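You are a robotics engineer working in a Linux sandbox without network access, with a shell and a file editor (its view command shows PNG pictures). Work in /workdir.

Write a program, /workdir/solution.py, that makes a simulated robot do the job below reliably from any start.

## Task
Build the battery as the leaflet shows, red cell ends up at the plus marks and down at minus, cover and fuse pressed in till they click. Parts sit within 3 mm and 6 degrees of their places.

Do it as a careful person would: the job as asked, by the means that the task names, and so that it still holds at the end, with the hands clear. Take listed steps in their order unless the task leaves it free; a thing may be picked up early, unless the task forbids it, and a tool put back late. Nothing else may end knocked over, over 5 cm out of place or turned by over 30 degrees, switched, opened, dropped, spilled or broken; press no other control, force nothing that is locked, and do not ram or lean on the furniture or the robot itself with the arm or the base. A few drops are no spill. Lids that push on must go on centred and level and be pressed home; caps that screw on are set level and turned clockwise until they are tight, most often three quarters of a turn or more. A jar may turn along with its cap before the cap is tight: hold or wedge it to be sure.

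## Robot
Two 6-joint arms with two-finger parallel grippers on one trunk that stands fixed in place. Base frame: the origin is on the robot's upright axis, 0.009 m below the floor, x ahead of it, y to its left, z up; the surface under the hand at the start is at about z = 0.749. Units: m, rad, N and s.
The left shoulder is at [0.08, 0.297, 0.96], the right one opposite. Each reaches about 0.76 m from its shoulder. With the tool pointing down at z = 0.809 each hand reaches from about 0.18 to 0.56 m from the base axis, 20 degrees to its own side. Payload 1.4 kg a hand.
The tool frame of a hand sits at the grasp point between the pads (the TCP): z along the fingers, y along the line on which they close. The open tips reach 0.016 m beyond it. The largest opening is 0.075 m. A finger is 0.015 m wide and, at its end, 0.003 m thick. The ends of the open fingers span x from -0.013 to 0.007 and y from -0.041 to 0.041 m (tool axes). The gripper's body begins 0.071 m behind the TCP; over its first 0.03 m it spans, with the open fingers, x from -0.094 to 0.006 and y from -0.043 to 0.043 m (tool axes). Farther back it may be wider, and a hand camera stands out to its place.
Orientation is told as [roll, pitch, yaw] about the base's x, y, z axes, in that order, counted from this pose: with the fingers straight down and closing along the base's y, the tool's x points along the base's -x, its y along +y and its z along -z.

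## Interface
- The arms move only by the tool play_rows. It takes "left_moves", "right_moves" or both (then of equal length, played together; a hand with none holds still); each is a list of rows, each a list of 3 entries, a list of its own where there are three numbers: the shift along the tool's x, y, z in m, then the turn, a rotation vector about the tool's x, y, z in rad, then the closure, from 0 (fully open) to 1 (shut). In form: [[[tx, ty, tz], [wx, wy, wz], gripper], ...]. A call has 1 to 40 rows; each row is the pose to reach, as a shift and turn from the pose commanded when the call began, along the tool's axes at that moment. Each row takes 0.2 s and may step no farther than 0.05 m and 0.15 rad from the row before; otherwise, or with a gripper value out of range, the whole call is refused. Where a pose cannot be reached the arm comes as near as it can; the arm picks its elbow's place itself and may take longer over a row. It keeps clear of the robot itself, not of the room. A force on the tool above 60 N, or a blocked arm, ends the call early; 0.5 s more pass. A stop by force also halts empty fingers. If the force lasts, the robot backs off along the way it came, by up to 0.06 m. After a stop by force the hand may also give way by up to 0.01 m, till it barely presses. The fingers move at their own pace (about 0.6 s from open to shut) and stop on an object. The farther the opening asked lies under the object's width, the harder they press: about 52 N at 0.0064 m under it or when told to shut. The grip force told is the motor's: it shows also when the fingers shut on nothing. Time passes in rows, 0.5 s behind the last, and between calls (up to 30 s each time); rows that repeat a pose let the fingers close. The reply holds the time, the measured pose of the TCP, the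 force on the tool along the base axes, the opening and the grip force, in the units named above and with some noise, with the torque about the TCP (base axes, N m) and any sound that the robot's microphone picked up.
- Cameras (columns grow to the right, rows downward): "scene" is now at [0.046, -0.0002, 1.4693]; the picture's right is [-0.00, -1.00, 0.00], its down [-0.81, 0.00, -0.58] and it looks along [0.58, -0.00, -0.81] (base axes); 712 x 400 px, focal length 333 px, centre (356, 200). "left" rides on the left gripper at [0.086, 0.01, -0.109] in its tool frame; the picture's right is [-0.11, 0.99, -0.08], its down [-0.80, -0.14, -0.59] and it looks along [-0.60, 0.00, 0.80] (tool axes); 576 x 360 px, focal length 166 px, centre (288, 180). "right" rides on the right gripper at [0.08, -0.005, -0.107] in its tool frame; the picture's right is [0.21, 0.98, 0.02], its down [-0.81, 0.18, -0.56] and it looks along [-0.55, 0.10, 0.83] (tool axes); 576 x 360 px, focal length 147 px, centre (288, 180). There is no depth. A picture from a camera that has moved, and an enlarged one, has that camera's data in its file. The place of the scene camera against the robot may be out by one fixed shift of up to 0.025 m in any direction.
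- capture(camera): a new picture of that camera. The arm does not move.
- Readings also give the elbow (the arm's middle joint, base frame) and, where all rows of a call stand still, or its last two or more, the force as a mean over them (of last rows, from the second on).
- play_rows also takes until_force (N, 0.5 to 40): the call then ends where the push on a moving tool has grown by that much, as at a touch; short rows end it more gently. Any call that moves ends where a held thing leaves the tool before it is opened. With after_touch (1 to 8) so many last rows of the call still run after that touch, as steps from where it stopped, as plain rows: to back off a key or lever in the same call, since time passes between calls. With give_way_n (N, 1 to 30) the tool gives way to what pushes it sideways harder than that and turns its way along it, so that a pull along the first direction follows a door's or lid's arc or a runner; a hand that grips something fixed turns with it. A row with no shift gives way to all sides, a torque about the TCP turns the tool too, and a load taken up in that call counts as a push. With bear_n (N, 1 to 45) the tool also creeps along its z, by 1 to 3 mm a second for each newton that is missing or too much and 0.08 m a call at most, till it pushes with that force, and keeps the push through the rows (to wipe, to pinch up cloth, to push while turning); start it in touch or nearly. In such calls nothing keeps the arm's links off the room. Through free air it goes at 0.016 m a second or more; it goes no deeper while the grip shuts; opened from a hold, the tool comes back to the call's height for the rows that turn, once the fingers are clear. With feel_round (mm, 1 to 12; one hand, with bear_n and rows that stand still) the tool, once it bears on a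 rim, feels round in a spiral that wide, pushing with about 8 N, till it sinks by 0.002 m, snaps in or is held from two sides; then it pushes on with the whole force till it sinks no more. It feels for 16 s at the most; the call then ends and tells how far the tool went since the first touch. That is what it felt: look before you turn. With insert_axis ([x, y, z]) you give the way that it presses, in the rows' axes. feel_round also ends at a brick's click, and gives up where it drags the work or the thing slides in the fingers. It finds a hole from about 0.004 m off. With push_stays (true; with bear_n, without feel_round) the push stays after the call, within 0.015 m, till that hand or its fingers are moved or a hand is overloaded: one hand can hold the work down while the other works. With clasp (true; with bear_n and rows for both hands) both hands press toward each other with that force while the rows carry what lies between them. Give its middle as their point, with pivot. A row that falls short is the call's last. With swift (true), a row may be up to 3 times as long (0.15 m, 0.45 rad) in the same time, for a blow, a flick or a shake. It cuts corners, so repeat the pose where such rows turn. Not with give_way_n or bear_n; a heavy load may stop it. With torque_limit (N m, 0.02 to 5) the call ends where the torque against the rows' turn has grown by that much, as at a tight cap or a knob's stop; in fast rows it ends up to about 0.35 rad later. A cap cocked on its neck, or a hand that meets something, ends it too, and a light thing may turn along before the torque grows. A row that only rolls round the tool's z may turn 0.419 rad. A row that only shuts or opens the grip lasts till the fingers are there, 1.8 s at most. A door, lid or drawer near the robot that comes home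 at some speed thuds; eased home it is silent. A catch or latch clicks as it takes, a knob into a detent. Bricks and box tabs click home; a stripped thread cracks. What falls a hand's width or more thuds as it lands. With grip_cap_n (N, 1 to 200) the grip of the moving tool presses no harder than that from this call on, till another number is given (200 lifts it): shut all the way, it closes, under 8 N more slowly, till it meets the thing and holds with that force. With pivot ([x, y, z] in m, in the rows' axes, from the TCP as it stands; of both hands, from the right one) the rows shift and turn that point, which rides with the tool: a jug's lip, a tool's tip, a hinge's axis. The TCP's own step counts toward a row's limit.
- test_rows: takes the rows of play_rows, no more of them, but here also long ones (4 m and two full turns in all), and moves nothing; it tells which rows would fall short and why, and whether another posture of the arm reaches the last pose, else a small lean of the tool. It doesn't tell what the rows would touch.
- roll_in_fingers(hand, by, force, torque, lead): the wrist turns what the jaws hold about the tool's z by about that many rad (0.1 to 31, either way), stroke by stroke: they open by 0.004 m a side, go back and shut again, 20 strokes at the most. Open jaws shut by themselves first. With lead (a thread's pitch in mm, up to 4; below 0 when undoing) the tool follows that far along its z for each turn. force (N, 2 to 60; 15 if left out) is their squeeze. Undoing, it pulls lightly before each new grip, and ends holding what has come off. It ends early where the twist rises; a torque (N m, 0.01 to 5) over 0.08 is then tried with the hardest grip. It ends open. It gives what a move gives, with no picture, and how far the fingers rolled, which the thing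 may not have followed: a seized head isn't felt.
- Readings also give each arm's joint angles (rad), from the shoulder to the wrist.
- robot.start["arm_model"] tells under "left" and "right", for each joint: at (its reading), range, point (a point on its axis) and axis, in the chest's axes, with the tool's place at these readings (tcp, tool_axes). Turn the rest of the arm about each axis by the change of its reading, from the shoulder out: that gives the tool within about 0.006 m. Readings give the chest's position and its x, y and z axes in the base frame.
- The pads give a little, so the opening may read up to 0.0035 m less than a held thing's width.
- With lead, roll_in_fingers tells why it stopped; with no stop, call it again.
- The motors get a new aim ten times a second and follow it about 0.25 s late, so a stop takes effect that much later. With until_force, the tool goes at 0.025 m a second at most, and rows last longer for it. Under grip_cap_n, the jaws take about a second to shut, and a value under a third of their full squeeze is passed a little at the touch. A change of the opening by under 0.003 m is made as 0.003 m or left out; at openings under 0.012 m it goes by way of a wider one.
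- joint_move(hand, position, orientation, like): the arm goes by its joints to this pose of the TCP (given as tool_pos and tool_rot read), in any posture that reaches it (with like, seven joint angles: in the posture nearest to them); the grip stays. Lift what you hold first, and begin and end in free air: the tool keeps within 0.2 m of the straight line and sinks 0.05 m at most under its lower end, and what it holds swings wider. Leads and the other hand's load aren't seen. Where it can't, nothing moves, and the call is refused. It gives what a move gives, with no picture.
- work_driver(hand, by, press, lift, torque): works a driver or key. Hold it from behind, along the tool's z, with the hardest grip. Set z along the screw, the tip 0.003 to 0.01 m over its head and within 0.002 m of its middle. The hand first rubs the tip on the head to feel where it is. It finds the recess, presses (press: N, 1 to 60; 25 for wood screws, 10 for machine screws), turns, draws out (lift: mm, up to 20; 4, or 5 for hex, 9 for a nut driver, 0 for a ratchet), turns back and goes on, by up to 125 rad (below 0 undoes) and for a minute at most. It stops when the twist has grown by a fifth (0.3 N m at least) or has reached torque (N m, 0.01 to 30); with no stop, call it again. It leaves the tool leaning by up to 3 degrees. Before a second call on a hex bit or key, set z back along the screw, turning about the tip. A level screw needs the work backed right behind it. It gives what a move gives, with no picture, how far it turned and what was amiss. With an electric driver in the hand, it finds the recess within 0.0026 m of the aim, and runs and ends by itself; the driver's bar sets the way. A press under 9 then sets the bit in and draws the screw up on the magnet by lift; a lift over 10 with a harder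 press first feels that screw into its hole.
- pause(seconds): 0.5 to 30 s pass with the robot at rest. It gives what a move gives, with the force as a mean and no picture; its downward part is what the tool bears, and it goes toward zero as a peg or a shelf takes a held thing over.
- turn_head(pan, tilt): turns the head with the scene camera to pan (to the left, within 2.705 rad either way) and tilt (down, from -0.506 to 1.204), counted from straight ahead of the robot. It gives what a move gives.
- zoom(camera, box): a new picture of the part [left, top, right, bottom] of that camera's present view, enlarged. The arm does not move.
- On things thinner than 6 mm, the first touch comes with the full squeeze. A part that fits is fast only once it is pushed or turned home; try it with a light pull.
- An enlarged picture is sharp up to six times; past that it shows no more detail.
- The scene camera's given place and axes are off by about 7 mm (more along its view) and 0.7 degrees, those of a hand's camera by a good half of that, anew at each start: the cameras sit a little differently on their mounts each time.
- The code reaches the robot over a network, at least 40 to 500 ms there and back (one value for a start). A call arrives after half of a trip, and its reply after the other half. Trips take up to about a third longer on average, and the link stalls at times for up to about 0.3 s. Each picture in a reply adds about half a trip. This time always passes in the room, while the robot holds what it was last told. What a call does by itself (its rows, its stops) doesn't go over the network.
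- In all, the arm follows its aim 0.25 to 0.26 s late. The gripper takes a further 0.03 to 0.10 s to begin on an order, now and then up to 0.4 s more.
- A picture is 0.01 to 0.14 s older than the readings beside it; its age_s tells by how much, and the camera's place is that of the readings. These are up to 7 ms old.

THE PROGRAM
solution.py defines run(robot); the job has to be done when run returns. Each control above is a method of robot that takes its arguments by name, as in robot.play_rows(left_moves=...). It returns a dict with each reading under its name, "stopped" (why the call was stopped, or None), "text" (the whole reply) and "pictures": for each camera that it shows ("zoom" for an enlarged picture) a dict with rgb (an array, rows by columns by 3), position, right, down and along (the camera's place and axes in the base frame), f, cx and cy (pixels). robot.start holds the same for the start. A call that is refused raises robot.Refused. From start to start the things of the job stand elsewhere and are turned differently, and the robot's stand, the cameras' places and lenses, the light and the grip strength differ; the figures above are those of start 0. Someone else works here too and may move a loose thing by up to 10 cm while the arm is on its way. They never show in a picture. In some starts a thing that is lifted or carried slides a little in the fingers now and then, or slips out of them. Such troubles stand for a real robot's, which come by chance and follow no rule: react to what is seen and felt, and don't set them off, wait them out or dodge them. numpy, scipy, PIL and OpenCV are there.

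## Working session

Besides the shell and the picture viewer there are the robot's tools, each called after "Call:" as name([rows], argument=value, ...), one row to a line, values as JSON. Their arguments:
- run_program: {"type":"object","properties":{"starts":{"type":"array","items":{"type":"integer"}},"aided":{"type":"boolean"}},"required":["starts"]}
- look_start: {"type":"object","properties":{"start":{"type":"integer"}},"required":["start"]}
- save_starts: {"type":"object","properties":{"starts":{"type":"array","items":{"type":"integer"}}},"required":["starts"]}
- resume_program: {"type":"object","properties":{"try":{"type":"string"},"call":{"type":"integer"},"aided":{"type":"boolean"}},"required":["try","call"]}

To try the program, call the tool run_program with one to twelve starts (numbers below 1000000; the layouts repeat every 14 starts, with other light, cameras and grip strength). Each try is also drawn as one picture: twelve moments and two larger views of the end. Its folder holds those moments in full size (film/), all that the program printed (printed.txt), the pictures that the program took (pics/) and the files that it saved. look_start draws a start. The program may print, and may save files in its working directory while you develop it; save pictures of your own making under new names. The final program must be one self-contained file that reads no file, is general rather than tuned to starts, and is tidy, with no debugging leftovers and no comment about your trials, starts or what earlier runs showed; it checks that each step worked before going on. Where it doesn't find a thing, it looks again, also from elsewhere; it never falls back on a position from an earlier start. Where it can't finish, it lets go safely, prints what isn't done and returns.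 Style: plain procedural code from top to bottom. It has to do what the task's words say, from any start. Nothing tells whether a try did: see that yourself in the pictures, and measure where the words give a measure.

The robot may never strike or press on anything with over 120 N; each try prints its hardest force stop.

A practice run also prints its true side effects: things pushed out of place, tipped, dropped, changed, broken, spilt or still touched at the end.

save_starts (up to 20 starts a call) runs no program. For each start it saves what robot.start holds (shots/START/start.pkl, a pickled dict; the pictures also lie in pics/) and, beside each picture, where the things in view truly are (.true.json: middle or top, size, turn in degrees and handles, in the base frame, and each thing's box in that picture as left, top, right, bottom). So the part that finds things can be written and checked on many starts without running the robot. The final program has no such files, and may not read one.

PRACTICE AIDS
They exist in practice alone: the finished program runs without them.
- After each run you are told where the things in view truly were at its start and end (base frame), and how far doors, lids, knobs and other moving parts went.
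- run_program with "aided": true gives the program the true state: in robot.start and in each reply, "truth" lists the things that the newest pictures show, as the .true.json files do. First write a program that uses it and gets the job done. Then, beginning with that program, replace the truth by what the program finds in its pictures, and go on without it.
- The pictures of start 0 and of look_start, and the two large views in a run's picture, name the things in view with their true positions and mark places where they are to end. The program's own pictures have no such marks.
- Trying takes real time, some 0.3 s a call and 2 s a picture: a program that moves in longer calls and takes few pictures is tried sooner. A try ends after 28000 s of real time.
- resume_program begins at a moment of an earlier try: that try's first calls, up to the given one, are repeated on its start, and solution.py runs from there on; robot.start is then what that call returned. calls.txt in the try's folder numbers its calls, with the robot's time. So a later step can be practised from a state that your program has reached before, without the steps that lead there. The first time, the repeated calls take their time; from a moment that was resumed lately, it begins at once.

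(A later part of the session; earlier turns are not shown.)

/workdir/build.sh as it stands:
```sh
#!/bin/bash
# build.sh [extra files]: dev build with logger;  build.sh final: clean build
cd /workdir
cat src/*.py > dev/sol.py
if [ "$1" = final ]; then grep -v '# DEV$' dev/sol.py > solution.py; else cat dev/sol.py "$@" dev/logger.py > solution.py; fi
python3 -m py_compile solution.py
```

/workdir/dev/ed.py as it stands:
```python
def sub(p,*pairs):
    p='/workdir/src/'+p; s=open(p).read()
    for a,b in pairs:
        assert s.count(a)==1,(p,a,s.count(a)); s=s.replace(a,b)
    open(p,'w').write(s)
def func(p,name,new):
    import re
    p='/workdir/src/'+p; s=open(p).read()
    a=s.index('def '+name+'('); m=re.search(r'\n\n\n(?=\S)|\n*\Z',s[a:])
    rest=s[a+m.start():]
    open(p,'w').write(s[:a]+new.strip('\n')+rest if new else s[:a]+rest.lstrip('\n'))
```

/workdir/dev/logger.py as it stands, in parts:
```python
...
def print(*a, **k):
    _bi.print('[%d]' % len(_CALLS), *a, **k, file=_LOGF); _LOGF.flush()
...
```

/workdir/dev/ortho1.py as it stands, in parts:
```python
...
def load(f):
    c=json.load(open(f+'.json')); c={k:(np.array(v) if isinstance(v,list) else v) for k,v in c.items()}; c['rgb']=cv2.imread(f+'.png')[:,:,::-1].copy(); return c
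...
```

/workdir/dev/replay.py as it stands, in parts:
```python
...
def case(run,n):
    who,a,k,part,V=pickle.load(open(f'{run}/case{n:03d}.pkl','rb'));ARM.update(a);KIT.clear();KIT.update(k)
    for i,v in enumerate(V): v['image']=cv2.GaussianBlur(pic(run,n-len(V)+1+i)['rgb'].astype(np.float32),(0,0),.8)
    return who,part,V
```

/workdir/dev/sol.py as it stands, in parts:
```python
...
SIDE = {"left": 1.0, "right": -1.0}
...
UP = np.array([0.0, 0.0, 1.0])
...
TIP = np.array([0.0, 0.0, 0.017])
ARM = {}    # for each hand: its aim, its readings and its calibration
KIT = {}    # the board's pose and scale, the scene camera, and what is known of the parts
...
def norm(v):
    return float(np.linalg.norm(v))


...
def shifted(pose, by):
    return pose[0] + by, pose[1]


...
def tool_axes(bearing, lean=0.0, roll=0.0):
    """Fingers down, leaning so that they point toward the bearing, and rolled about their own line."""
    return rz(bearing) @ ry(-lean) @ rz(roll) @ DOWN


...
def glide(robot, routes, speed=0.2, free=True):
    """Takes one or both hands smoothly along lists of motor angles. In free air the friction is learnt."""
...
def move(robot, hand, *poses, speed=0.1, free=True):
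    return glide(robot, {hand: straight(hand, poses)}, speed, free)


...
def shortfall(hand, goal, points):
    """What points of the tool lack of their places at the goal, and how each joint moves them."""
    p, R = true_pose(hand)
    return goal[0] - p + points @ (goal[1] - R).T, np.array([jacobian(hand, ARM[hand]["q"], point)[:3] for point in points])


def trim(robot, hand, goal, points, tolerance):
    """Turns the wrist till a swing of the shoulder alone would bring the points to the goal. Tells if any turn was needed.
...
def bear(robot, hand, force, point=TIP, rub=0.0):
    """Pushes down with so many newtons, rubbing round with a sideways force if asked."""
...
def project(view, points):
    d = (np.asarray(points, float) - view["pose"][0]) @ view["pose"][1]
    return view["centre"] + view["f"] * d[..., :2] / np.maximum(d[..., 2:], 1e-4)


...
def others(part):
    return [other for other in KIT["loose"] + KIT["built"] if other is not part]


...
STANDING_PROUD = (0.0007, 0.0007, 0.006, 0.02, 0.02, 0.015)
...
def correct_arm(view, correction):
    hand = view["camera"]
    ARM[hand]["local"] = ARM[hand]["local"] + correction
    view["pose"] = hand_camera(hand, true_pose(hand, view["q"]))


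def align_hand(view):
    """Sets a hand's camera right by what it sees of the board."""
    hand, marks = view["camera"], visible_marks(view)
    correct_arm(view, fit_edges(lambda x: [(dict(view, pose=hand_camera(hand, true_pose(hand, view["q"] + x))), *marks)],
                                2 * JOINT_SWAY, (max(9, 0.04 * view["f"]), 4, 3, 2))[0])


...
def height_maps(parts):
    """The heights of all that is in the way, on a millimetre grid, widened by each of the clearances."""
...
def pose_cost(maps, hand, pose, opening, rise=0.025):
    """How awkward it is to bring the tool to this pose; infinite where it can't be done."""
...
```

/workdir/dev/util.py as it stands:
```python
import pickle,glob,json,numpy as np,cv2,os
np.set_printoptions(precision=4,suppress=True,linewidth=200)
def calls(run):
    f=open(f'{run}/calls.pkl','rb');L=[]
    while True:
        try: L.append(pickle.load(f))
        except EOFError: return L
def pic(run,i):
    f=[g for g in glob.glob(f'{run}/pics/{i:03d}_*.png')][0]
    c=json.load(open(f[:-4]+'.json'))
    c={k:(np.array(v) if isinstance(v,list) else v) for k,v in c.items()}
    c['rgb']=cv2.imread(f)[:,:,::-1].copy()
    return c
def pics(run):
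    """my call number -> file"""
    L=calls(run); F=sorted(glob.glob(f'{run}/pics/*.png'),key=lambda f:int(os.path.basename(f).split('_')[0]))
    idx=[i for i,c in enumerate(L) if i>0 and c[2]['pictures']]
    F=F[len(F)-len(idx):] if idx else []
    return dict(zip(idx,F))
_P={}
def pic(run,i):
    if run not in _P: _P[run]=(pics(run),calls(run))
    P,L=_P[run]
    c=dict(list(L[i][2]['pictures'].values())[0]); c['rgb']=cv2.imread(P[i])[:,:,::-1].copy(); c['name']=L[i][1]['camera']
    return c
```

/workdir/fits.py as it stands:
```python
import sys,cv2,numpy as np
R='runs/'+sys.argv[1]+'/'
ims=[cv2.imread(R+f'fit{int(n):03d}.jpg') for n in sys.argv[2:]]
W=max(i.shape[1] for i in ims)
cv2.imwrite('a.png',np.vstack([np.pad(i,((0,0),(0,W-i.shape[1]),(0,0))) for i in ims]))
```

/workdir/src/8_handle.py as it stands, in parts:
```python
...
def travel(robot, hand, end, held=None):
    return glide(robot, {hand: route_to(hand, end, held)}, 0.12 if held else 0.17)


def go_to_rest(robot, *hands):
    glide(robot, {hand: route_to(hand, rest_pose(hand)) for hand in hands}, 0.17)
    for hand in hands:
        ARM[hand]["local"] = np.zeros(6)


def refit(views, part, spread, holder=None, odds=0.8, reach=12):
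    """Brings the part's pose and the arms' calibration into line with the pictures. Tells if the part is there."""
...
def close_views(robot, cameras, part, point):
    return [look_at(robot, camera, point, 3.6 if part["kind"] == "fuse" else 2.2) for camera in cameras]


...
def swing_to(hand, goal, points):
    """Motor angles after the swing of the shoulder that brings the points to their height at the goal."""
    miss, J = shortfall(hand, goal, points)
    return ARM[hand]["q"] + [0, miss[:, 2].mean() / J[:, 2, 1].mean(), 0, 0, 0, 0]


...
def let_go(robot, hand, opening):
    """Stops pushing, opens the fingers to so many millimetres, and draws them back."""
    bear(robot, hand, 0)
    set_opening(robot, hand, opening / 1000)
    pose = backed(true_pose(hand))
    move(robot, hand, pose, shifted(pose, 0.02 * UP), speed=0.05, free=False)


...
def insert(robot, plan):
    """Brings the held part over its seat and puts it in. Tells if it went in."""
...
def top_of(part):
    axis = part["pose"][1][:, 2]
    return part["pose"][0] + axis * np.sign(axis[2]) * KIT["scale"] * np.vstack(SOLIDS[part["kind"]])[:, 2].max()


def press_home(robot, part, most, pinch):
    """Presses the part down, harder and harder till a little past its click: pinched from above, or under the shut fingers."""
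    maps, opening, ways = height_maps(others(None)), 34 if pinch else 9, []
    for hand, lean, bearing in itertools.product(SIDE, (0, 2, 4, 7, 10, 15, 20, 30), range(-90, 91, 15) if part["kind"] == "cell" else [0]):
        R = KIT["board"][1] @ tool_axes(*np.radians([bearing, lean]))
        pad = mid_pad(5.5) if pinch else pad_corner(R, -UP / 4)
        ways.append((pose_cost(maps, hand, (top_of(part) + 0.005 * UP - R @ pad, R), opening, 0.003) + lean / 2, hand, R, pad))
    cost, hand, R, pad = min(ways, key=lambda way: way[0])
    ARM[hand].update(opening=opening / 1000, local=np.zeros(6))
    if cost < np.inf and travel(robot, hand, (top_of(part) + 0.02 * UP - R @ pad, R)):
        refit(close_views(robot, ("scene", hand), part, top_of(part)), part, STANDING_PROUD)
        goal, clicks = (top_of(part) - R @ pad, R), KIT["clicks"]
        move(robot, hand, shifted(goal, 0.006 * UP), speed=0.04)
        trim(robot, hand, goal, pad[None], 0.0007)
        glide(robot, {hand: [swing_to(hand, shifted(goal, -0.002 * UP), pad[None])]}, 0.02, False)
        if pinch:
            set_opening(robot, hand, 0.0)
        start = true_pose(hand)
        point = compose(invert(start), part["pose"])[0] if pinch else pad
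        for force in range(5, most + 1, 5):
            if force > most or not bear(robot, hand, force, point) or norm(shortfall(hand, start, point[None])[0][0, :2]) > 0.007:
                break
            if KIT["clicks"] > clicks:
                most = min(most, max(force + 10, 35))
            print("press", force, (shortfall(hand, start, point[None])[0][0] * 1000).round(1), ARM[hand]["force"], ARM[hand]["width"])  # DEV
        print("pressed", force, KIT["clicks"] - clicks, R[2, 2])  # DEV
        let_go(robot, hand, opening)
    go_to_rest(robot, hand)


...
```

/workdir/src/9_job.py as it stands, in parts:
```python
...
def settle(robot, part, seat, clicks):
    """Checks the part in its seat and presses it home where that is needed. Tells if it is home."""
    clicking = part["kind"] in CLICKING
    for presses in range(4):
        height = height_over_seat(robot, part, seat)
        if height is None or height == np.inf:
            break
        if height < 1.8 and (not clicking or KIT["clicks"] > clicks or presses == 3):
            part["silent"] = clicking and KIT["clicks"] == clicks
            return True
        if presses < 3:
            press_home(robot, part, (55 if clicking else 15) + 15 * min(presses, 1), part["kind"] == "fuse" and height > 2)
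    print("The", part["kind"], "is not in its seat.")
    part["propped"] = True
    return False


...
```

```bash
cd /workdir && for r in 025 026; do grep -v "glide\|trim\|slid" runs/${r}_start0/log.txt | cut -c1-125 | tail -n +2; done
```

```text
[5] guesses [0.51 0.51 0.49 0.22]
[5] fit fuse s45/48 s179/232 l35/46 l205/250 r54/64 r272/313 moved [-0.2 -0.4  4.9] [-20.4   3.4   1. ] [-3.  2.  3. -4. -8. 
[5] SEATED fuse [-0.2 -0.4  4.7] 20.5
[8] fit fuse s29/30 s130/165 r50/56 r129/163 moved [-1.2 -0.1  2.1] [-0.7  1.4 -0.7] [-1. -1. -0. -0. -4. -2.]
[12] press 5 [-0.3  0.2 -0.1] [-1.6 -0.9  2.5] 0.0099
[13] press 10 [-0.5  0.4  0.9] [-0.3  0.1  5.7] 0.0099
[14] press 15 [-0.   0.5  1.7] [-0.2  0.2 11.6] 0.0099
[15] press 20 [0.4 0.6 2.7] [-1.5 -2.2 16.7] 0.0099
[16] press 25 [0.8 6.3 5.1] [-0.6 -0.6 22.6] 0.0105
[17] TEXT heard: snap
[17] pressed 30 1 -0.9993908270190958
[24] fit fuse s40/44 s179/225 l27/44 l202/248 r45/46 r240/282 moved [-0.3 -0.1  0.9] [-1.5  0.1  1.3] [-1.  2.  4. -4. -7. -3
[24] SEATED fuse [-0.3 -0.1  0.9] 1.5
[24] True
[5] SEATED fuse [ 0.1 -0.2  5.2] 3.6
[8] fit fuse s49/54 s154/198 r46/54 r137/169 moved [-1.2  0.2  1.4] [1.  3.4 0.3] [-2. -2.  0.  1. -2. -1.]
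[14] press 5 [-0.1 -0.1 -0. ] [-0.8  0.   2.5] 0.0095
[15] press 10 [-0.4  0.4  0.6] [-0.6 -1.7  6.1] 0.0095
[16] press 15 [0.6 1.  1.8] [-0.5  0.7 14.7] 0.0095
[17] press 20 [0.7 0.9 3.1] [ 2.4  1.8 19.2] 0.0095
[18] press 25 [0.9 0.6 3.7] [-1.7 -0.9 21.8] 0.0095
[19] TEXT heard: snap
[19] press 30 [1.1 0.1 8.4] [-0.9 -1.3 25.3] 0.0095
[20] press 35 [ 2.8  2.  14.1] [-0.3  1.  32. ] 0.0095
[21] press 40 [ 3.1  1.3 15.3] [-3.4 -2.  36.9] 0.0095
[21] pressed 45 1 -1.0
[28] fit fuse s37/44 s184/232 l40/44 l205/252 r44/45 r243/274 moved [-0.3 -0.3  0.7] [-0.4  1.2 -0.3] [-1.  1.  2. -3. -6. -3
[28] SEATED fuse [-0.3 -0.3  0.7] 1.3
[28] True
```

```bash
cd /workdir && python3 - <<'E'
import sys; sys.path.insert(0,'dev')
from ed import *
func('8_handle.py','press_home','''
def press_home(robot, part, most):
    """Presses on the part's top with the fingers a little apart, harder and harder till a little past its click."""
    maps, opening, ways = height_maps(others(None)), 9, []
    for hand, lean, bearing in itertools.product(SIDE, (0, 2, 4, 7, 10, 15, 20), range(-90, 91, 15) if part["kind"] == "cell" else [0]):
        R = KIT["board"][1] @ tool_axes(*np.radians([bearing, lean]))
        ways.append((pose_cost(maps, hand, (top_of(part) + 0.005 * UP - R @ TIP, R), opening, 0.003) + lean / 2, hand, R))
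    cost, hand, R = min(ways, key=lambda way: way[0])
    ARM[hand].update(opening=opening / 1000, local=np.zeros(6))
    if cost < np.inf and travel(robot, hand, (top_of(part) + 0.02 * UP - R @ TIP, R)):
        refit(close_views(robot, ("scene", hand), part, top_of(part)), part, STANDING_PROUD)
        goal, clicks = (top_of(part) - R @ TIP, R), KIT["clicks"]
        move(robot, hand, shifted(goal, 0.006 * UP), speed=0.04)
        trim(robot, hand, goal, TIP[None], 0.0007)
        glide(robot, {hand: [swing_to(hand, shifted(goal, -0.002 * UP), TIP[None])]}, 0.02, False)
        for force in range(5, most + 1, 5):
            if force > most or not bear(robot, hand, force) or norm(shortfall(hand, goal, TIP[None])[0][0, :2]) > 0.007:
                break
            if KIT["clicks"] > clicks:
                most = min(most, force + 10)
            print("press", force, (shortfall(hand, goal, TIP[None])[0][0] * 1000).round(1), ARM[hand]["force"], ARM[hand]["width"])  # DEV
        print("pressed", force, KIT["clicks"] - clicks, R[2, 2])  # DEV
        let_go(robot, hand, opening)
    go_to_rest(robot, hand)
''')
sub('9_job.py',(', part["kind"] == "fuse" and height > 2)',')'))
E
cat > brief.sh <<'E'
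#!/bin/bash
# brief.sh RUN : notable lines of a run
for r in "$@"; do for d in /workdir/runs/$r*; do echo "== $d $(tail -1 $d/log.txt | cut -c1-200)"
grep -v "glide\|trim\|slid\|STATE\|guesses\|sight\|board 0\|entering\|gripped 0\|at grasp\|press [0-9]\|lowered 0\|let go True\|\] fit\|found\|calibrated" $d/log.txt | sed 's/  */ /g' | awk '/PLAN cell.*True/{p=$0;next} /SEATED cell/{n++; p=""; next} {if(p)print p; p=""; print}' | cut -c1-130; done; done
E
chmod +x brief.sh; ./build.sh
```

```text
(no output)
```

Call:
run_program(starts=[2,6,1,4])

```text
start 2: the program ran to its end; ended at 832 s after 598 calls; force stops 0; side effects: none; picture: runs/027_start2/film.png
truly, at the start (base frame, m): battery cell middle [0.461, -0.01, 0.779], turned -165.0 degrees; battery cell middle [0.444, 0.148, 0.779], turned 123.0 degrees; battery cell middle [0.451, 0.203, 0.779], turned 13.0 degrees; battery cell middle [0.478, 0.27, 0.779], turned 51.0 degrees; battery cell middle [0.482, 0.076, 0.779], turned 97.0 degrees; battery cell middle [0.505, 0.155, 0.779], turned -74.0 degrees; battery cell middle [0.506, 0.207, 0.779], turned -77.0 degrees; battery cell middle [0.524, 0.087, 0.779], turned 53.0 degrees; battery cell middle [0.538, 0.146, 0.779], turned -25.0 degrees; battery cell middle [0.552, 0.18, 0.779], turned -162.0 degrees; cell spacer middle [0.55, -0.216, 0.763], turned 89.0 degrees; contact board middle [0.644, -0.217, 0.759], turned -91.0 degrees; battery cover middle [0.682, 0.142, 0.785], turned 82.0 degrees; blade fuse middle [0.44, -0.246, 0.748], turned -80.0 degrees; battery base middle [0.573, -0.028, 0.759], turned -91.0 degrees; blue t-shirt middle [0.551, 0.465, 0.764], its own corners (two of the hem, then the upper outer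 ends) [[0.473, 0.458, 0.734], [0.545, 0.468, 0.734], [0.6, 0.363, 0.734], [0.498, 0.541, 0.734]], the middle of its top edge [0.635, 0.44, 0.738], 20% lying open
truly, at the end (base frame, m): battery cell middle [0.579, -0.013, 0.783], turned 177.0 degrees; battery cell middle [0.577, -0.082, 0.783], turned 150.0 degrees; battery cell middle [0.555, -0.059, 0.783], turned -5.0 degrees; battery cell middle [0.555, -0.036, 0.783], turned 18.0 degrees; battery cell middle [0.578, -0.036, 0.783], turned -148.0 degrees; battery cell middle [0.556, 0.01, 0.783], turned -110.0 degrees; battery cell middle [0.556, -0.013, 0.783], turned -44.0 degrees; battery cell middle [0.554, -0.082, 0.783], turned 150.0 degrees; cell spacer middle [0.567, -0.036, 0.819], turned 89.0 degrees; contact board middle [0.567, -0.035, 0.826], turned -91.0 degrees; battery cover middle [0.567, -0.036, 0.804], turned 89.0 degrees; blade fuse middle [0.433, -0.248, 0.748], turned -80.0 degrees; folded blue t-shirt middle [0.532, -0.501, 0.785], turned -91.0 degrees; folded blue t-shirt middle [0.533, -0.5, 0.763], turned -89.0 degrees; folded blue t-shirt middle [0.537, -0.508, 0.743], turned -92.0 degrees; blue t-shirt middle [0.551, 0.465, 0.764], its own corners (two of the hem, then the upper outer ends) [[0.473, 0.458, 0.734], [0.545, 0.468, 0.734], [0.6, 0.363, 0.734], [0.498, 0.541, 0.734]], the middle of its top edge [0.635, 0.44, 0.738], 20% lying open
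real s 1056 cpu 65

start 6: the program ran to its end; ended at 2076 s after 1329 calls; force stops 0; side effects: none; picture: runs/027_start6/film.png
truly, at the start (base frame, m): battery cell middle [0.398, 0.033, 0.785], turned -56.0 degrees; battery cell middle [0.412, 0.123, 0.785], turned -4.0 degrees; battery cell middle [0.391, 0.159, 0.785], turned 98.0 degrees; battery cell middle [0.394, 0.247, 0.785], turned 154.0 degrees; battery cell middle [0.45, 0.047, 0.785], turned 83.0 degrees; battery cell middle [0.458, 0.15, 0.785], turned -13.0 degrees; battery cell middle [0.456, 0.202, 0.785], turned 122.0 degrees; battery cell middle [0.506, 0.074, 0.785], turned -57.0 degrees; battery cell middle [0.505, 0.126, 0.785], turned 51.0 degrees; battery cell middle [0.535, 0.158, 0.785], turned 97.0 degrees; cell spacer middle [0.608, -0.229, 0.769], turned -95.0 degrees; contact board middle [0.505, -0.227, 0.763], turned 134.0 degrees; battery cover middle [0.593, 0.184, 0.779], turned -62.0 degrees; blade fuse middle [0.412, -0.276, 0.755], turned 77.0 degrees; folded blue t-shirt middle [0.51, -0.502, 0.791], turned -88.0 degrees; folded blue t-shirt middle [0.512, -0.501, 0.77], turned -87.0 degrees
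truly, at the end (base frame, m): battery cell middle [0.539, -0.013, 0.79], turned -76.0 degrees; battery cell middle [0.542, -0.081, 0.79], turned -67.0 degrees; battery cell middle [0.387, 0.156, 0.785], turned 99.0 degrees; battery cell middle [0.616, 0.029, 0.785], turned 115.0 degrees; battery cell middle [0.541, -0.059, 0.79], turned 30.0 degrees; battery cell middle [0.541, -0.036, 0.79], turned -77.0 degrees; battery cell middle [0.516, 0.009, 0.79], turned 103.0 degrees; battery cell middle [0.539, 0.01, 0.79], turned -10.0 degrees; battery cell middle [0.501, 0.123, 0.785], turned 52.0 degrees; battery cell middle [0.404, -0.075, 0.785], turned 45.0 degrees; cell spacer middle [0.607, -0.231, 0.769], turned -94.0 degrees; contact board middle [0.504, -0.228, 0.763], turned 135.0 degrees; battery cover middle [0.589, 0.182, 0.779], turned -62.0 degrees; blade fuse middle [0.412, -0.28, 0.755], turned 77.0 degrees; blue t-shirt middle [0.49, 0.463, 0.771], its own corners (two of the hem, then the upper outer ends) [[0.412, 0.454, 0.741], [0.484, 0.466, 0.741], [0.544, 0.364, 0.741], [0.434, 0.537, 0.741]], the middle of its top edge [0.575, 0.442, 0.745], 20% lying open; folded blue t-shirt middle [0.51, -0.502, 0.791], turned -88.0 degrees
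real s 3492 cpu 152

start 1: the program ran to its end; ended at 1092 s after 645 calls; force stops 0; side effects: none; picture: runs/027_start1/film.png
truly, at the start (base frame, m): battery cell middle [0.453, 0.036, 0.781], turned -130.0 degrees; battery cell middle [0.449, 0.084, 0.781], turned 88.0 degrees; battery cell middle [0.431, 0.15, 0.781], turned 85.0 degrees; battery cell middle [0.441, 0.204, 0.781], turned 71.0 degrees; battery cell middle [0.484, -0.001, 0.781], turned -34.0 degrees; battery cell middle [0.492, 0.089, 0.781], turned -61.0 degrees; battery cell middle [0.485, 0.159, 0.781], turned 67.0 degrees; battery cell middle [0.53, 0.022, 0.781], turned -160.0 degrees; battery cell middle [0.534, 0.092, 0.781], turned 65.0 degrees; battery cell middle [0.53, 0.139, 0.781], turned 161.0 degrees; cell spacer middle [0.565, -0.222, 0.766], turned -85.0 degrees; contact board middle [0.658, -0.23, 0.761], turned -59.0 degrees; battery cover middle [0.626, 0.078, 0.775], turned 94.0 degrees; blade fuse middle [0.459, -0.202, 0.752], turned -109.0 degrees; blue t-shirt middle [0.495, 0.44, 0.77], its own corners (two of the hem, then the upper outer ends) [[0.419, 0.425, 0.74], [0.49, 0.442, 0.74], [0.555, 0.344, 0.74], [0.435, 0.51, 0.74]], the middle of its top edge [0.582, 0.424, 0.744], 20% lying open; battery base middle [0.568, -0.049, 0.762], turned -85.0 degrees
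truly, at the end (base frame, m): battery cell middle [0.579, -0.076, 0.785], turned 171.0 degrees; battery cell middle [0.582, -0.097, 0.785], turned 4.0 degrees; battery cell middle [0.429, 0.148, 0.781], turned 86.0 degrees; battery cell middle [0.276, 0.283, 0.747], turned -40.0 degrees; battery cell middle [0.576, -0.035, 0.785], turned -44.0 degrees; battery cell middle [0.49, 0.086, 0.781], turned -60.0 degrees; battery cell middle [0.553, -0.016, 0.785], turned 42.0 degrees; battery cell middle [0.573, -0.014, 0.785], turned -124.0 degrees; battery cell middle [0.578, -0.055, 0.785], turned 16.0 degrees; battery cell middle [0.557, -0.057, 0.785], turned 154.0 degrees; cell spacer middle [0.566, -0.224, 0.766], turned -84.0 degrees; contact board middle [0.661, -0.231, 0.76], turned -57.0 degrees; battery cover middle [0.625, 0.076, 0.775], turned 94.0 degrees; blade fuse middle [0.459, -0.205, 0.752], turned -109.0 degrees; blue t-shirt middle [0.494, 0.442, 0.768], its own corners (two of the hem, then the upper outer ends) [[0.418, 0.425, 0.74], [0.489, 0.442, 0.74], [0.555, 0.344, 0.74], [0.435, 0.511, 0.74]], the middle of its top edge [0.582, 0.423, 0.744], 20% lying open; folded blue t-shirt middle [0.576, -0.523, 0.79], turned -85.0 degrees
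real s 1705 cpu 70

start 4: the program ran to its end; ended at 1414 s after 887 calls; force stops 0; side effects: pack board was pushed out of place; picture: runs/027_start4/film.png
truly, at the start (base frame, m): battery cell middle [0.441, 0.034, 0.783], turned -91.0 degrees; battery cell middle [0.442, 0.149, 0.783], turned 138.0 degrees; battery cell middle [0.426, 0.224, 0.783], turned -42.0 degrees; battery cell middle [0.456, 0.266, 0.783], turned 61.0 degrees; battery cell middle [0.488, 0.039, 0.783], turned 176.0 degrees; battery cell middle [0.487, 0.177, 0.783], turned 145.0 degrees; battery cell middle [0.466, 0.214, 0.783], turned -11.0 degrees; battery cell middle [0.537, 0.102, 0.783], turned 132.0 degrees; battery cell middle [0.535, 0.154, 0.783], turned -78.0 degrees; battery cell middle [0.532, 0.205, 0.783], turned 164.0 degrees; cell spacer middle [0.538, -0.198, 0.767], turned 84.0 degrees; contact board middle [0.623, -0.186, 0.764], turned 102.0 degrees; battery cover middle [0.648, 0.176, 0.777], turned 11.0 degrees; blade fuse middle [0.415, -0.183, 0.747], turned -88.0 degrees; battery base middle [0.564, 0.0, 0.763], turned -87.0 degrees; blue t-shirt middle [0.515, 0.491, 0.769], its own corners (two of the hem, then the upper outer ends) [[0.438, 0.481, 0.739], [0.509, 0.494, 0.739], [0.57, 0.392, 0.739], [0.458, 0.564, 0.739]], the middle of its top edge [0.601, 0.471, 0.743], 20% lying open
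truly, at the end (base frame, m): battery cell middle [0.425, -0.031, 0.788], turned -90.0 degrees; battery cell middle [0.401, 0.014, 0.788], turned 125.0 degrees; battery cell middle [0.402, -0.032, 0.788], turned -36.0 degrees; battery cell middle [0.403, -0.054, 0.788], turned 5.0 degrees; battery cell middle [0.424, 0.014, 0.788], turned 174.0 degrees; battery cell middle [0.426, -0.053, 0.788], turned 169.0 degrees; battery cell middle [0.4, 0.037, 0.788], turned -34.0 degrees; battery cell middle [0.424, -0.009, 0.788], turned 79.0 degrees; battery cell middle [0.424, 0.037, 0.788], turned -144.0 degrees; battery cell middle [0.402, -0.009, 0.788], turned 135.0 degrees; cell spacer middle [0.265, -0.03, 0.758], turned 48.0 degrees; contact board middle [0.246, -0.03, 0.744], turned -94.0 degrees; battery cover middle [0.294, -0.04, 0.788], turned 28.0 degrees; blade fuse middle [0.322, -0.259, 0.76], turned -88.0 degrees; blue t-shirt middle [0.515, 0.491, 0.769], its own corners (two of the hem, then the upper outer ends) [[0.438, 0.481, 0.739], [0.509, 0.494, 0.739], [0.57, 0.392, 0.739], [0.458, 0.564, 0.739]], the middle of its top edge [0.601, 0.471, 0.743], 20% lying open; folded blue t-shirt middle [0.549, -0.474, 0.789], turned -87.0 degrees
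real s 1841 cpu 247
```

```bash
cd /workdir; ./brief.sh 027
```

```text
== /workdir/runs/027_start1 [645] Not done: the cell is not built in; the cell is not built in; the cell is not built in; the spacer is not built in; the contact board is not built in; the cover is not built in; the fuse is not 
[69] BOARD [15.1 3.6 0. ] [ 0. 0. -0.2]
[115] PLAN cell right 2.5 True 0 14 0.017 [-112. 105. 32.] [ 11. -22. 37.]
[124] TEXT stopped in row 8 (right hand): the held thing left the tool; the commanded pose is now the measured one
[124] A move was stopped: stopped in row 8 (right hand): the held thing left the tool; the commanded pose is now the measured one
[125] The cell was not gripped.
[265] PLAN cell left 3.5 True 0.013 4 0.017 [-22. 205. 32.] [-11. 44. 37.]
[277] The cell was not gripped.
[284] PLAN cell left 3.7 True 0.013 3 0.017 [-106. 281. 32.] [-11. 44. 37.]
[296] The cell was not gripped.
[303] lost cell [-107. 281. 32.]
[305] PLAN cell left 3.7 True 0.013 5 0.017 [-22. 205. 32.] [-11. 44. 37.]
[317] The cell was not gripped.
[360] PLAN cell left 3.6 True 0.013 4 0.017 [-22. 205. 33.] [-11. 0. 37.]
[372] The cell was not gripped.
[379] PLAN cell left 3.7 True 0.013 5 0.017 [-22. 205. 33.] [-11. -0. 37.]
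[391] The cell was not gripped.
[430] PLAN cell left 5.6 True 0 43 0.017 [-113. 381. -3.] [-11. -44. 37.]
[442] The cell was not gripped.
[449] PLAN cell left 5.8 True 0.006 9 0.017 [-111. 378. -4.] [-11. -44. 37.]
[461] The cell was not gripped.
[468] PLAN cell left 5.7 True 0.006 8 0.017 [-111. 378. -4.] [-11. -44. 37.]
[480] The cell was not gripped.
[487] PLAN cell left 6.6 True 0 43 0.017 [-111. 378. -4.] [-11. -44. 37.]
[499] The cell was not gripped.
[506] PLAN cell left 6.8 True 0.006 9 0.017 [-110. 377. -4.] [-11. -44. 37.]
[518] The cell was not gripped.
[525] PLAN cell left 8.7 False 0 44 0.017 [-110. 377. -4.] [-120. -30. 9.]
[537] The cell was not gripped.
[544] PLAN cell left 7.6 True 0 43 0.017 [-110. 377. -4.] [-11. -44. 37.]
[556] The cell was not gripped.
[563] PLAN cell left 9.7 False 0 44 0.017 [-109. 377. -4.] [-120. -30. 9.]
[575] The cell was not gripped.
[582] PLAN cell left 7.8 True 0.006 9 0.017 [-109. 377. -4.] [-11. -44. 37.]
[594] The cell was not gripped.
[601] PLAN cell left 10.7 False 0 44 0.017 [-109. 377. -4.] [-120. -30. 9.]
[613] The cell was not gripped.
[645] BOARD [-1.9 -1.9 0.3] [0. 0. 0.3]
[645] Not done: the cell is not built in; the cell is not built in; the cell is not built in; the spacer is not built in; the cont
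== /workdir/runs/027_start2 [598] Not done: the fuse is not built in.
[72] BOARD [16.3 2.6 0. ] [ 0. 0. -0.2]
[411] PLAN spacer right 3.1 True 0 2 0.049 [ -17. -175. 6.] [ 0. 0. 62.]
[439] SEATED spacer [-0.2 -0.1 0.4] 0.1
[442] PLAN contact board right 3.0 True 0 9 0.017 [ 73. -176. 3.] [ 0. 0. 72.]
[474] SEATED contact board [0.3 0.7 0.3] 1.9
[477] PLAN cover left 3.5 True 0 3 0.054 [107. 169. -2.] [ 0. 0. 18.]
[511] SEATED cover [-2.3 0.5 1.7] 1.7
[523] TEXT heard: snap
[525] pressed 35 1 -1.0
[532] SEATED cover [-1.7 0.3 0.5] 1.1
[598] BOARD [-7.3 -3.1 1. ] [ 0. 0. -0.4]
[598] Not done: the fuse is not built in.
== /workdir/runs/027_start4 [887] Not done: the cover is not built in; the fuse is not built in; the kit board is not quite back in its place.
[70] PLAN fuse right 4.2 False 0 25 0.016 [-152. -166. 7.] [ -95. -240. 19.]
[114] BOARD [15.5 4.8 0. ] [ 0. 0. -0.9]
[434] PLAN cell left 3.4 True 0.013 23 0.019 [-111. 156. 32.] [-11. 22. 37.]
[459] lowered 3 [ -0.2 1.9 -23.8] 0.013
[460] lowered 6 [ 1.3 1.8 -21.7] 0.013
[460] The cell did not go in.
[490] lowered 3 [ 0.2 -0.1 -15. ] 0.013
[500] PLAN cell left 3.6 True 0.013 24 0.019 [-124. 228. 31.] [-11. -22. 37.]
[523] lowered 3 [ 1.1 0.4 -14.6] 0.013
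[533] PLAN spacer right 3.1 True 0 2 0.048 [ -33. -186. 7.] [ 0. 0. 62.]
[562] SEATED spacer [-0.7 -0.1 0.6] 0.1
[565] PLAN contact board right 3.3 True 0 9 0.016 [ 54. -179. 2.] [ 0. 0. 72.]
[598] SEATED contact board [-1. -0.3 0.4] 0.8
[601] PLAN cover left 10.2 False 0 25 0.027 [ 84. 210. 25.] [-137. -0. 26.]
[620] PLAN cover right 6.2 True 0 21 0.027 [-137. -2. 26.] [ 0. 0. 18.]
[647] lowered 3 [-48.4 -14.5 -61.5] 0
[648] lowered 6 [-46.2 -14.1 -59.8] 0
[648] The cover did not go in.
[665] PLAN cover right 6.3 True 0 22 0.027 [-135. -2. 26.] [ 0. 0. 18.]
[690] lowered 3 [-37. -7.9 -59.2] 0
[691] lowered 6 [-25.1 0.9 -45.2] 0
[691] The cover did not go in.
[708] lost cover [-120. -30. 26.]
[725] PLAN cover left 15.2 False 0 35 0.071 [ 125. -159. 26.] [ 58. 215. 26.]
[728] The cover is not where it was.
[748] PLAN cover left 15.3 False 0 36 0.071 [ 123. -157. 26.] [ 58. 215. 26.]
[751] The cover is not where it was.
[771] PLAN cover left 15.5 False 0 37 0.071 [ 125. -168. 26.] [ 58. 215. 26.]
[774] The cover is not where it was.
[794] PLAN cover left 12.9 False 0 25 0.027 [ -15. -159. 26.] [ 58. 100. 26.]
[797] The cover is not where it was.
[817] PLAN cover left 8.1 True 0 11 0.054 [ 80. -195. 59.] [ 0. 0. 18.]
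[820] The cover is not where it was.
[840] PLAN cover left 15.4 False 0 34 0.071 [ 124. -157. 26.] [ 58. 215. 26.]
[843] The cover is not where it was.
[863] PLAN cover left 16.0 False 0 38 0.071 [ 125. -170. 26.] [ 58. 215. 26.]
[866] The cover is not where it was.
[871] BOARD [-269.2 140.1 0.6] [ 0. 0. -4.5]
[875] BOARD [-269.2 140.1 0.6] [ 0. 0. -4.5]
[887] BOARD [-269.2 140.1 0.6] [ 0. 0. -4.5]
[887] Not done: the cover is not built in; the fuse is not built in; the kit board is not quite back in its place.
== /workdir/runs/027_start6 [1329] Not done: the cell is not built in; the cell is not built in; the cell is not built in; the cell is not built in; the cell is not built in; the spacer is not built in; the contact board is not 
[66] BOARD [10.2 2.7 0. ] [ 0. 0. -0.4]
[145] PLAN cell right 2.6 True 0 34 0.019 [-21. 105. 31.] [11. 44. 37.]
[173] lowered 3 [ -0.7 0.9 -23.7] 0
[174] lowered 6 [ 2.2 -0.8 -17. ] 0
[251] PLAN cell left 3.5 True 0.013 4 0.019 [-67. 230. 32.] [-11. 44. 37.]
[280] The cell is not in its seat.
[283] PLAN cell left 3.6 True 0.013 3 0.019 [-126. 276. 31.] [-11. 44. 37.]
[310] lowered 3 [ -1.9 3. -69.3] 0.013
[311] lowered 6 [ -2.3 2.5 -69.1] 0.013
[311] The cell did not go in.
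[349] lowered 3 [ -4.6 5.8 -66.6] 0.013
[350] lowered 6 [ -4.8 5.5 -66.3] 0.013
[350] The cell did not go in.
[388] lowered 3 [ -6.1 4.9 -66.1] 0.013
[389] lowered 6 [ -6.3 4.6 -65.8] 0.013
[389] The cell did not go in.
[402] PLAN cell left 3.7 True 0.013 14 0.019 [-122. 62. 32.] [-11. 44. 37.]
[425] lowered 3 [-15.9 13.2 -69.4] 0.013
[426] lowered 6 [-15.8 11.9 -69.2] 0.013
[426] The cell did not go in.
[456] lowered 3 [-15.6 12.9 -67. ] 0.013
[457] lowered 6 [-15.9 11.5 -66.5] 0.013
[457] The cell did not go in.
[480] lowered 3 [-16.2 15.7 -65.8] 0.013
[481] lowered 6 [-16.3 14.4 -65.6] 0.013
[481] The cell did not go in.
[494] lost cell [-120. 60. 32.]
[496] PLAN cell left 3.7 True 0 4 0.019 [-125. 67. 32.] [-11. 44. 37.]
[523] lowered 3 [-25.5 20.5 -68.5] 0
[524] lowered 6 [-26. 18.9 -68.4] 0
[524] The cell did not go in.
[562] lowered 3 [-42.8 28.4 -21.4] 0
[563] lowered 6 [-42.9 26.9 -20.9] 0
[563] The cell did not go in.
[601] lowered 3 [-42.3 11.1 -28.1] 0
[602] lowered 6 [-42.7 9.9 -27.7] 0
[602] The cell did not go in.
[615] lost cell [-120. 60. 32.]
[617] PLAN cell right 3.9 True 0.013 14 0.019 [-124. 66. 32.] [-11. 44. 37.]
[641] lowered 3 [ -9.7 -17.2 -24.3] 0.013
[642] lowered 6 [ -9.8 -16.6 -23.9] 0.013
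[642] The cell did not go in.
[680] lowered 3 [-12.3 -17.5 -23.5] 0.013
[681] lowered 6 [-11.4 -18. -22.7] 0.013
[681] The cell did not go in.
[719] lowered 3 [-13.2 -17.4 -23.4] 0.013
[720] lowered 6 [-13.4 -16.9 -23. ] 0.013
[720] The cell did not go in.
[733] PLAN cell left 3.7 True 0.006 15 0.019 [-122. -32. 32.] [-11. 44. 37.]
[759] lowered 3 [-26. 22.6 -70.1] 0.006
[760] lowered 6 [-26.1 20.9 -69.7] 0.006
[760] The cell did not go in.
[787] lowered 3 [-23.6 21.6 -66.9] 0.006
[788] lowered 6 [-23.7 20.4 -66.4] 0.006
[788] The cell did not go in.
[826] lowered 3 [-44. 37.8 -24.1] 0.006
[827] lowered 6 [-44.4 36.5 -22.1] 0.006
[827] The cell did not go in.
[840] PLAN cell left 3.8 True 0 16 0.019 [-123. -28. 32.] [-11. 44. 37.]
[866] lowered 3 [-43. 19.2 -26.4] 0
[867] lowered 6 [-43.5 15.8 -25.1] 0
[867] The cell did not go in.
[905] lowered 3 [-44. 7. -30.5] 0
[906] lowered 6 [-43.9 5.9 -30.1] 0
[906] The cell did not go in.
[944] lowered 3 [-45.1 9.8 -28.3] 0
[945] lowered 6 [-44.9 9.3 -28. ] 0
[945] The cell did not go in.
[958] PLAN cell left 3.8 True 0.013 13 0.019 [ 9. 186. 32.] [-11. 44. 37.]
[984] lowered 3 [ -4.1 5.3 -67.9] 0.013
[985] lowered 6 [ -3.6 4.5 -67.9] 0.013
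[985] The cell did not go in.
[1023] lowered 3 [ -1.2 2.8 -66. ] 0.013
[1024] lowered 6 [ -1.3 0.8 -65.8] 0.013
[1024] The cell did not go in.
[1062] lowered 3 [ -2.6 3.6 -65.9] 0.013
[1063] lowered 6 [ -3.1 2.8 -65.5] 0.013
[1063] The cell did not go in.
[1076] PLAN cell right 3.9 True 0.006 15 0.019 [-125. 64. 32.] [-11. 44. 37.]
[1098] lowered 3 [-11. -14.9 -23.7] 0.006
[1099] lowered 6 [-11.1 -14.5 -23.3] 0.006
[1099] The cell did not go in.
[1137] lowered 3 [-11.9 -17.6 -23.1] 0.006
[1138] lowered 6 [-12.1 -17. -22.8] 0.006
[1138] The cell did not go in.
[1176] lowered 3 [-12.6 -17. -22.9] 0.006
[1177] lowered 6 [-12.4 -17. -22.6] 0.006
[1177] The cell did not go in.
[1190] PLAN cell right 4.0 True 0 4 0.019 [-121. 59. 32.] [-11. 44. 37.]
[1213] lowered 3 [-15.5 -15.2 -24.8] 0
[1214] lowered 6 [-15.7 -14.7 -24.3] 0
[1214] The cell did not go in.
[1252] lowered 3 [-10.8 -15.9 -23.2] 0
[1253] lowered 6 [-10.9 -15.7 -22.9] 0
[1253] The cell did not go in.
[1291] lowered 3 [-11.5 -16.9 -23.2] 0
[1292] lowered 6 [-11.6 -16. -23.1] 0
[1292] The cell did not go in.
[1329] BOARD [-3.5 -2.8 0.8] [0. 0. 0.3]
[1329] Not done: the cell is not built in; the cell is not built in; the cell is not built in; the cell is not built in; the cell 
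```

```bash
cd /workdir && cat > lg.sh <<'E'
#!/bin/bash
# lg.sh RUN from to [exclude regex]
awk -F'[][]' -v a=$2 -v b=$3 '$2>=a && $2<=b' /workdir/runs/$1/log.txt | grep -v "${4:-glide\|trim}" | sed 's/  */ /g' | cut -c1-170
E
chmod +x lg.sh; ./lg.sh 027_start6 251 283; python3 fits.py 027_start6 254 280
```

```text
[251] PLAN cell left 3.5 True 0.013 4 0.019 [-67. 230. 32.] [-11. 44. 37.]
[254] fit cell s47/59 s25/27 l58/71 l113/127 moved [-1.2 -0.4 1. ] [-0.3 0.3 0.7] [ 7. 2. 6. -15. 12. 4.]
[257] at grasp [ 0.7 -0.1 -0.8]
[258] gripped 0.0176 0.0186 [ 0.7 0.1 -0.8]
[263] slid [-1. 0. 3.] 0.0
[263] fit cell s30/54 s243/299 r47/55 r266/323 l51/79 l298/331 moved [-0.3 -0.2 1.3] [ 0. -0.7 0. ] grip change [-1. -0.2 1.9] [ 1. 0. -1. 3. -8. -3.]
[267] slid [-0. 0. 0.] 0.0
[267] fit cell s47/54 s227/290 r36/54 r259/319 l64/80 l276/320 moved [ 0.1 0. -0.7] [-0.1 -0.9 0.1] grip change [0.1 0.1 0.7] [ -5. 0. -4. 7. -11. -3.]
[272] entering [ 1.2 -1.1 1.8]
[273] lowered 0 [ 1.1 -0.5 -9.9] 0.013
[273] let go True 0.0176
[280] fit cell s50/66 s258/325 l0/66 l105/320 r37/66 r286/352 moved [ 0. 0.6 -0. ] [ 0.6 -0.4 -0. ] [-4. -3. 1. 3. -1. -2.]
[280] guesses [ 0.04 0.02 -0.28 -0.5 ]
[280] fit cell s39/66 s258/325 l6/66 l104/319 r33/66 r284/350 moved [2.8 1.1 0.2] [ 4.6 -3.7 1.8] [-4. -3. -0. 5. -1. -2.]
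[280] The cell is not in its seat.
[280] STATE 5
[283] PLAN cell left 3.6 True 0.013 3 0.019 [-126. 276. 31.] [-11. 44. 37.]
```

View /workdir/a.png

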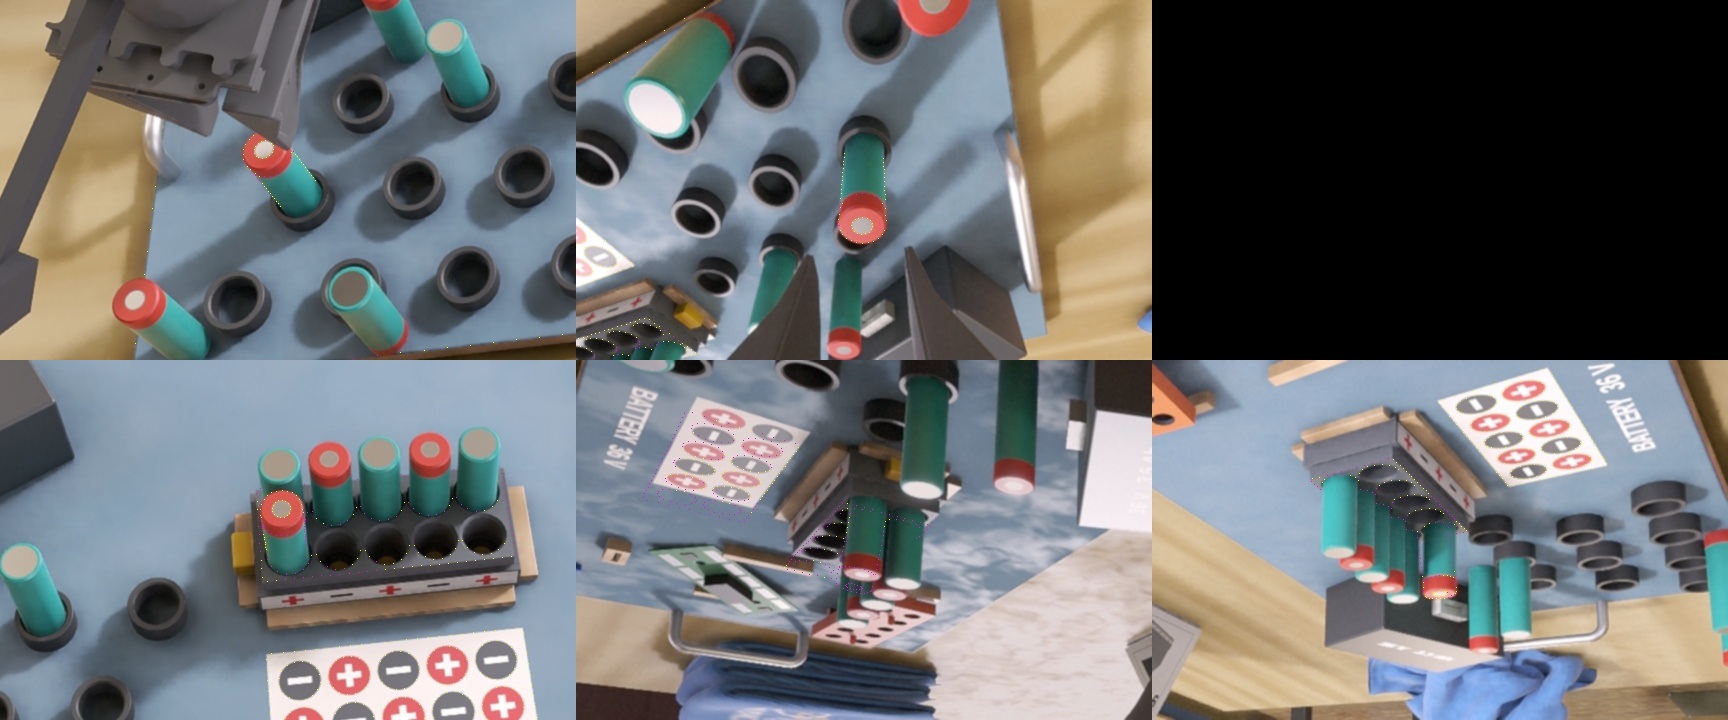

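```bash
cd /workdir && cat > dev/x.py <<'E'
from replay import *
import glob,sys
for R in ('runs/027_start6','runs/027_start1'):
  L=calls(R)
  k=0
  for f in sorted(glob.glob(R+'/case???.pkl')):
    n=int(f[-7:-4])
    who=pickle.load(open(f,'rb'))[0]
    if who!='height_over_seat': continue
    who,part,V=case(R,n)
    s=f'{R[-2:]} {n} '
    for v in V[1:]:
        h=v['camera']; correct_arm(v,-ARM[h]['local']); p0=project(v,KIT['board'][0])
        align_hand(v); m,shown,hits=KIT['last_fit']
        s+=f" | {h[0]} {hits.sum()}/{shown.sum()} {(ARM[h]['local']*1000).round().astype(int)} px {((project(v,KIT['board'][0])-p0)/v['f']*1000).round().astype(int)} aim {((ARM[h]['aim']-ARM[h]['q'])*1000).round().astype(int)}"
    print(s)
E
python3 dev/x.py | sed 's/  */ /g'; grep "sight\|calib" runs/027_start6/log.txt | tr '\n' ' ' | cut -c1-900
```

```text
t6 110 | l 231/243 [ 7 8 -5 7 20 8] px [ 1 -19] aim [ 7 -11 8 22 17 16] | r 339/375 [-1 -2 3 -1 -1 0] px [ 0 -1] aim [-11 -17 8 25 -23 -20]
t6 142 | l 303/317 [ 8 9 -2 4 21 9] px [ 1 -20] aim [ 7 -11 7 21 17 15] | r 325/356 [ 1 -3 5 -3 -1 1] px [0 0] aim [ -7 -20 12 25 -23 -14]
t6 181 | l 314/327 [10 10 -8 10 21 12] px [ 1 -20] aim [ 6 -12 7 21 16 16] | r 316/355 [-3 -3 1 3 -1 -1] px [ 0 -2] aim [-10 -20 10 21 -23 -23]
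t6 216 | l 307/327 [10 10 -8 10 22 11] px [ 1 -21] aim [ 13 -18 15 -16 18 23] | r 312/350 [-2 -3 0 3 0 0] px [ 0 -1] aim [-10 -20 10 21 -22 -24]
t6 248 | l 299/321 [11 8 -7 11 22 13] px [ 1 -20] aim [ 5 -22 18 13 16 9] | r 300/341 [-2 -2 -1 4 1 1] px [ 0 -1] aim [-10 -20 10 21 -22 -23]
t6 280 | l 298/323 [12 8 -6 11 23 15] px [ 1 -21] aim [ 13 -17 15 19 21 21] | r 286/352 [-1 -1 -1 3 0 0] px [ 0 -1] aim [-10 -20 10 21 -22 -23]
t1 112 | l 256/268 [ 5 3 -6 1 18 1] px [ -8 -20] aim [ 10 -22 20 9 20 13] | r 338/349 [-4 0 -5 6 -1 -3] px [ 1 -1] aim [-11 -25 19 14 -21 -13]
t1 161 | l 265/276 [ 6 3 -6 2 18 1] px [ -8 -20] aim [ 12 -23 20 11 21 14] | r 326/346 [-4 -1 -1 4 -2 -4] px [ 0 -2] aim [-14 -23 23 -18 -20 -23]
t1 195 | l 281/302 [ 6 4 -7 3 18 1] px [ -8 -20] aim [ 12 -23 20 11 21 14] | r 282/309 [-4 -1 -1 3 -3 -4] px [ 1 -2] aim [-13 -21 12 19 -19 -13]
t1 229 | l 285/302 [ 5 1 -3 1 18 1] px [ -6 -19] aim [ 18 -46 30 -2 35 19] | r 306/344 [-1 2 -5 4 0 -1] px [ 1 -1] aim [-12 -22 12 18 -19 -13]
t1 262 | l 294/320 [ 5 2 -3 1 17 1] px [ -6 -19] aim [ 18 -46 30 -3 34 19] | r 268/311 [-2 0 -2 3 -1 -2] px [ 0 -2] aim [-12 -24 14 18 -20 -15]
t1 357 | l 271/296 [ 4 2 -3 -1 17 -1] px [ -7 -19] aim [ 18 -39 -13 35 36 26] | r 240/295 [-3 0 0 1 -3 -4] px [ 1 -2] aim [-17 -30 17 28 -25 -25]
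t1 427 | l 265/306 [ 5 3 -4 1 18 1] px [ -7 -19] aim [ 22 -52 7 23 38 26] | r 268/322 [-2 0 2 0 -4 -3] px [ 0 -2] aim [ -7 -25 21 10 -20 -13]
[18] sight left 0.85 [20] sight left 0.82 [22] sight left 0.88 [24] sight left 0.91 [26] sight left 0.9 [28] sight left 0.3 [30] sight right 0.83 [32] sight right 0.87 [34] sight right 0.88 [36] sight right 0.87 [38] sight right 0.86 [40] sight right 0.88 [40] sighting errors [2. 2. 1. 2. 3. 1. 2. 1. 2. 3. 2.] [40] calibrated [ 0.5405 -0.0304  0.747 ] 1.95 1.0312 [ 0.0022 -0.0085 -0.01    0.0101] [68] sight left 0.96 [70] sight left 0.37 [72] sight right 0.86 [74] sight right 0.86 [74] sighting errors [2. 2. 1. 2. 3. 1. 1. 2. 1. 2. 3. 2. 2. 1.] [74] calibrated [ 0.3997 -0.0327  0.7478] 1.47 1.0312 [-0.0006  0.0001  0.0008 -0.0017] 
```

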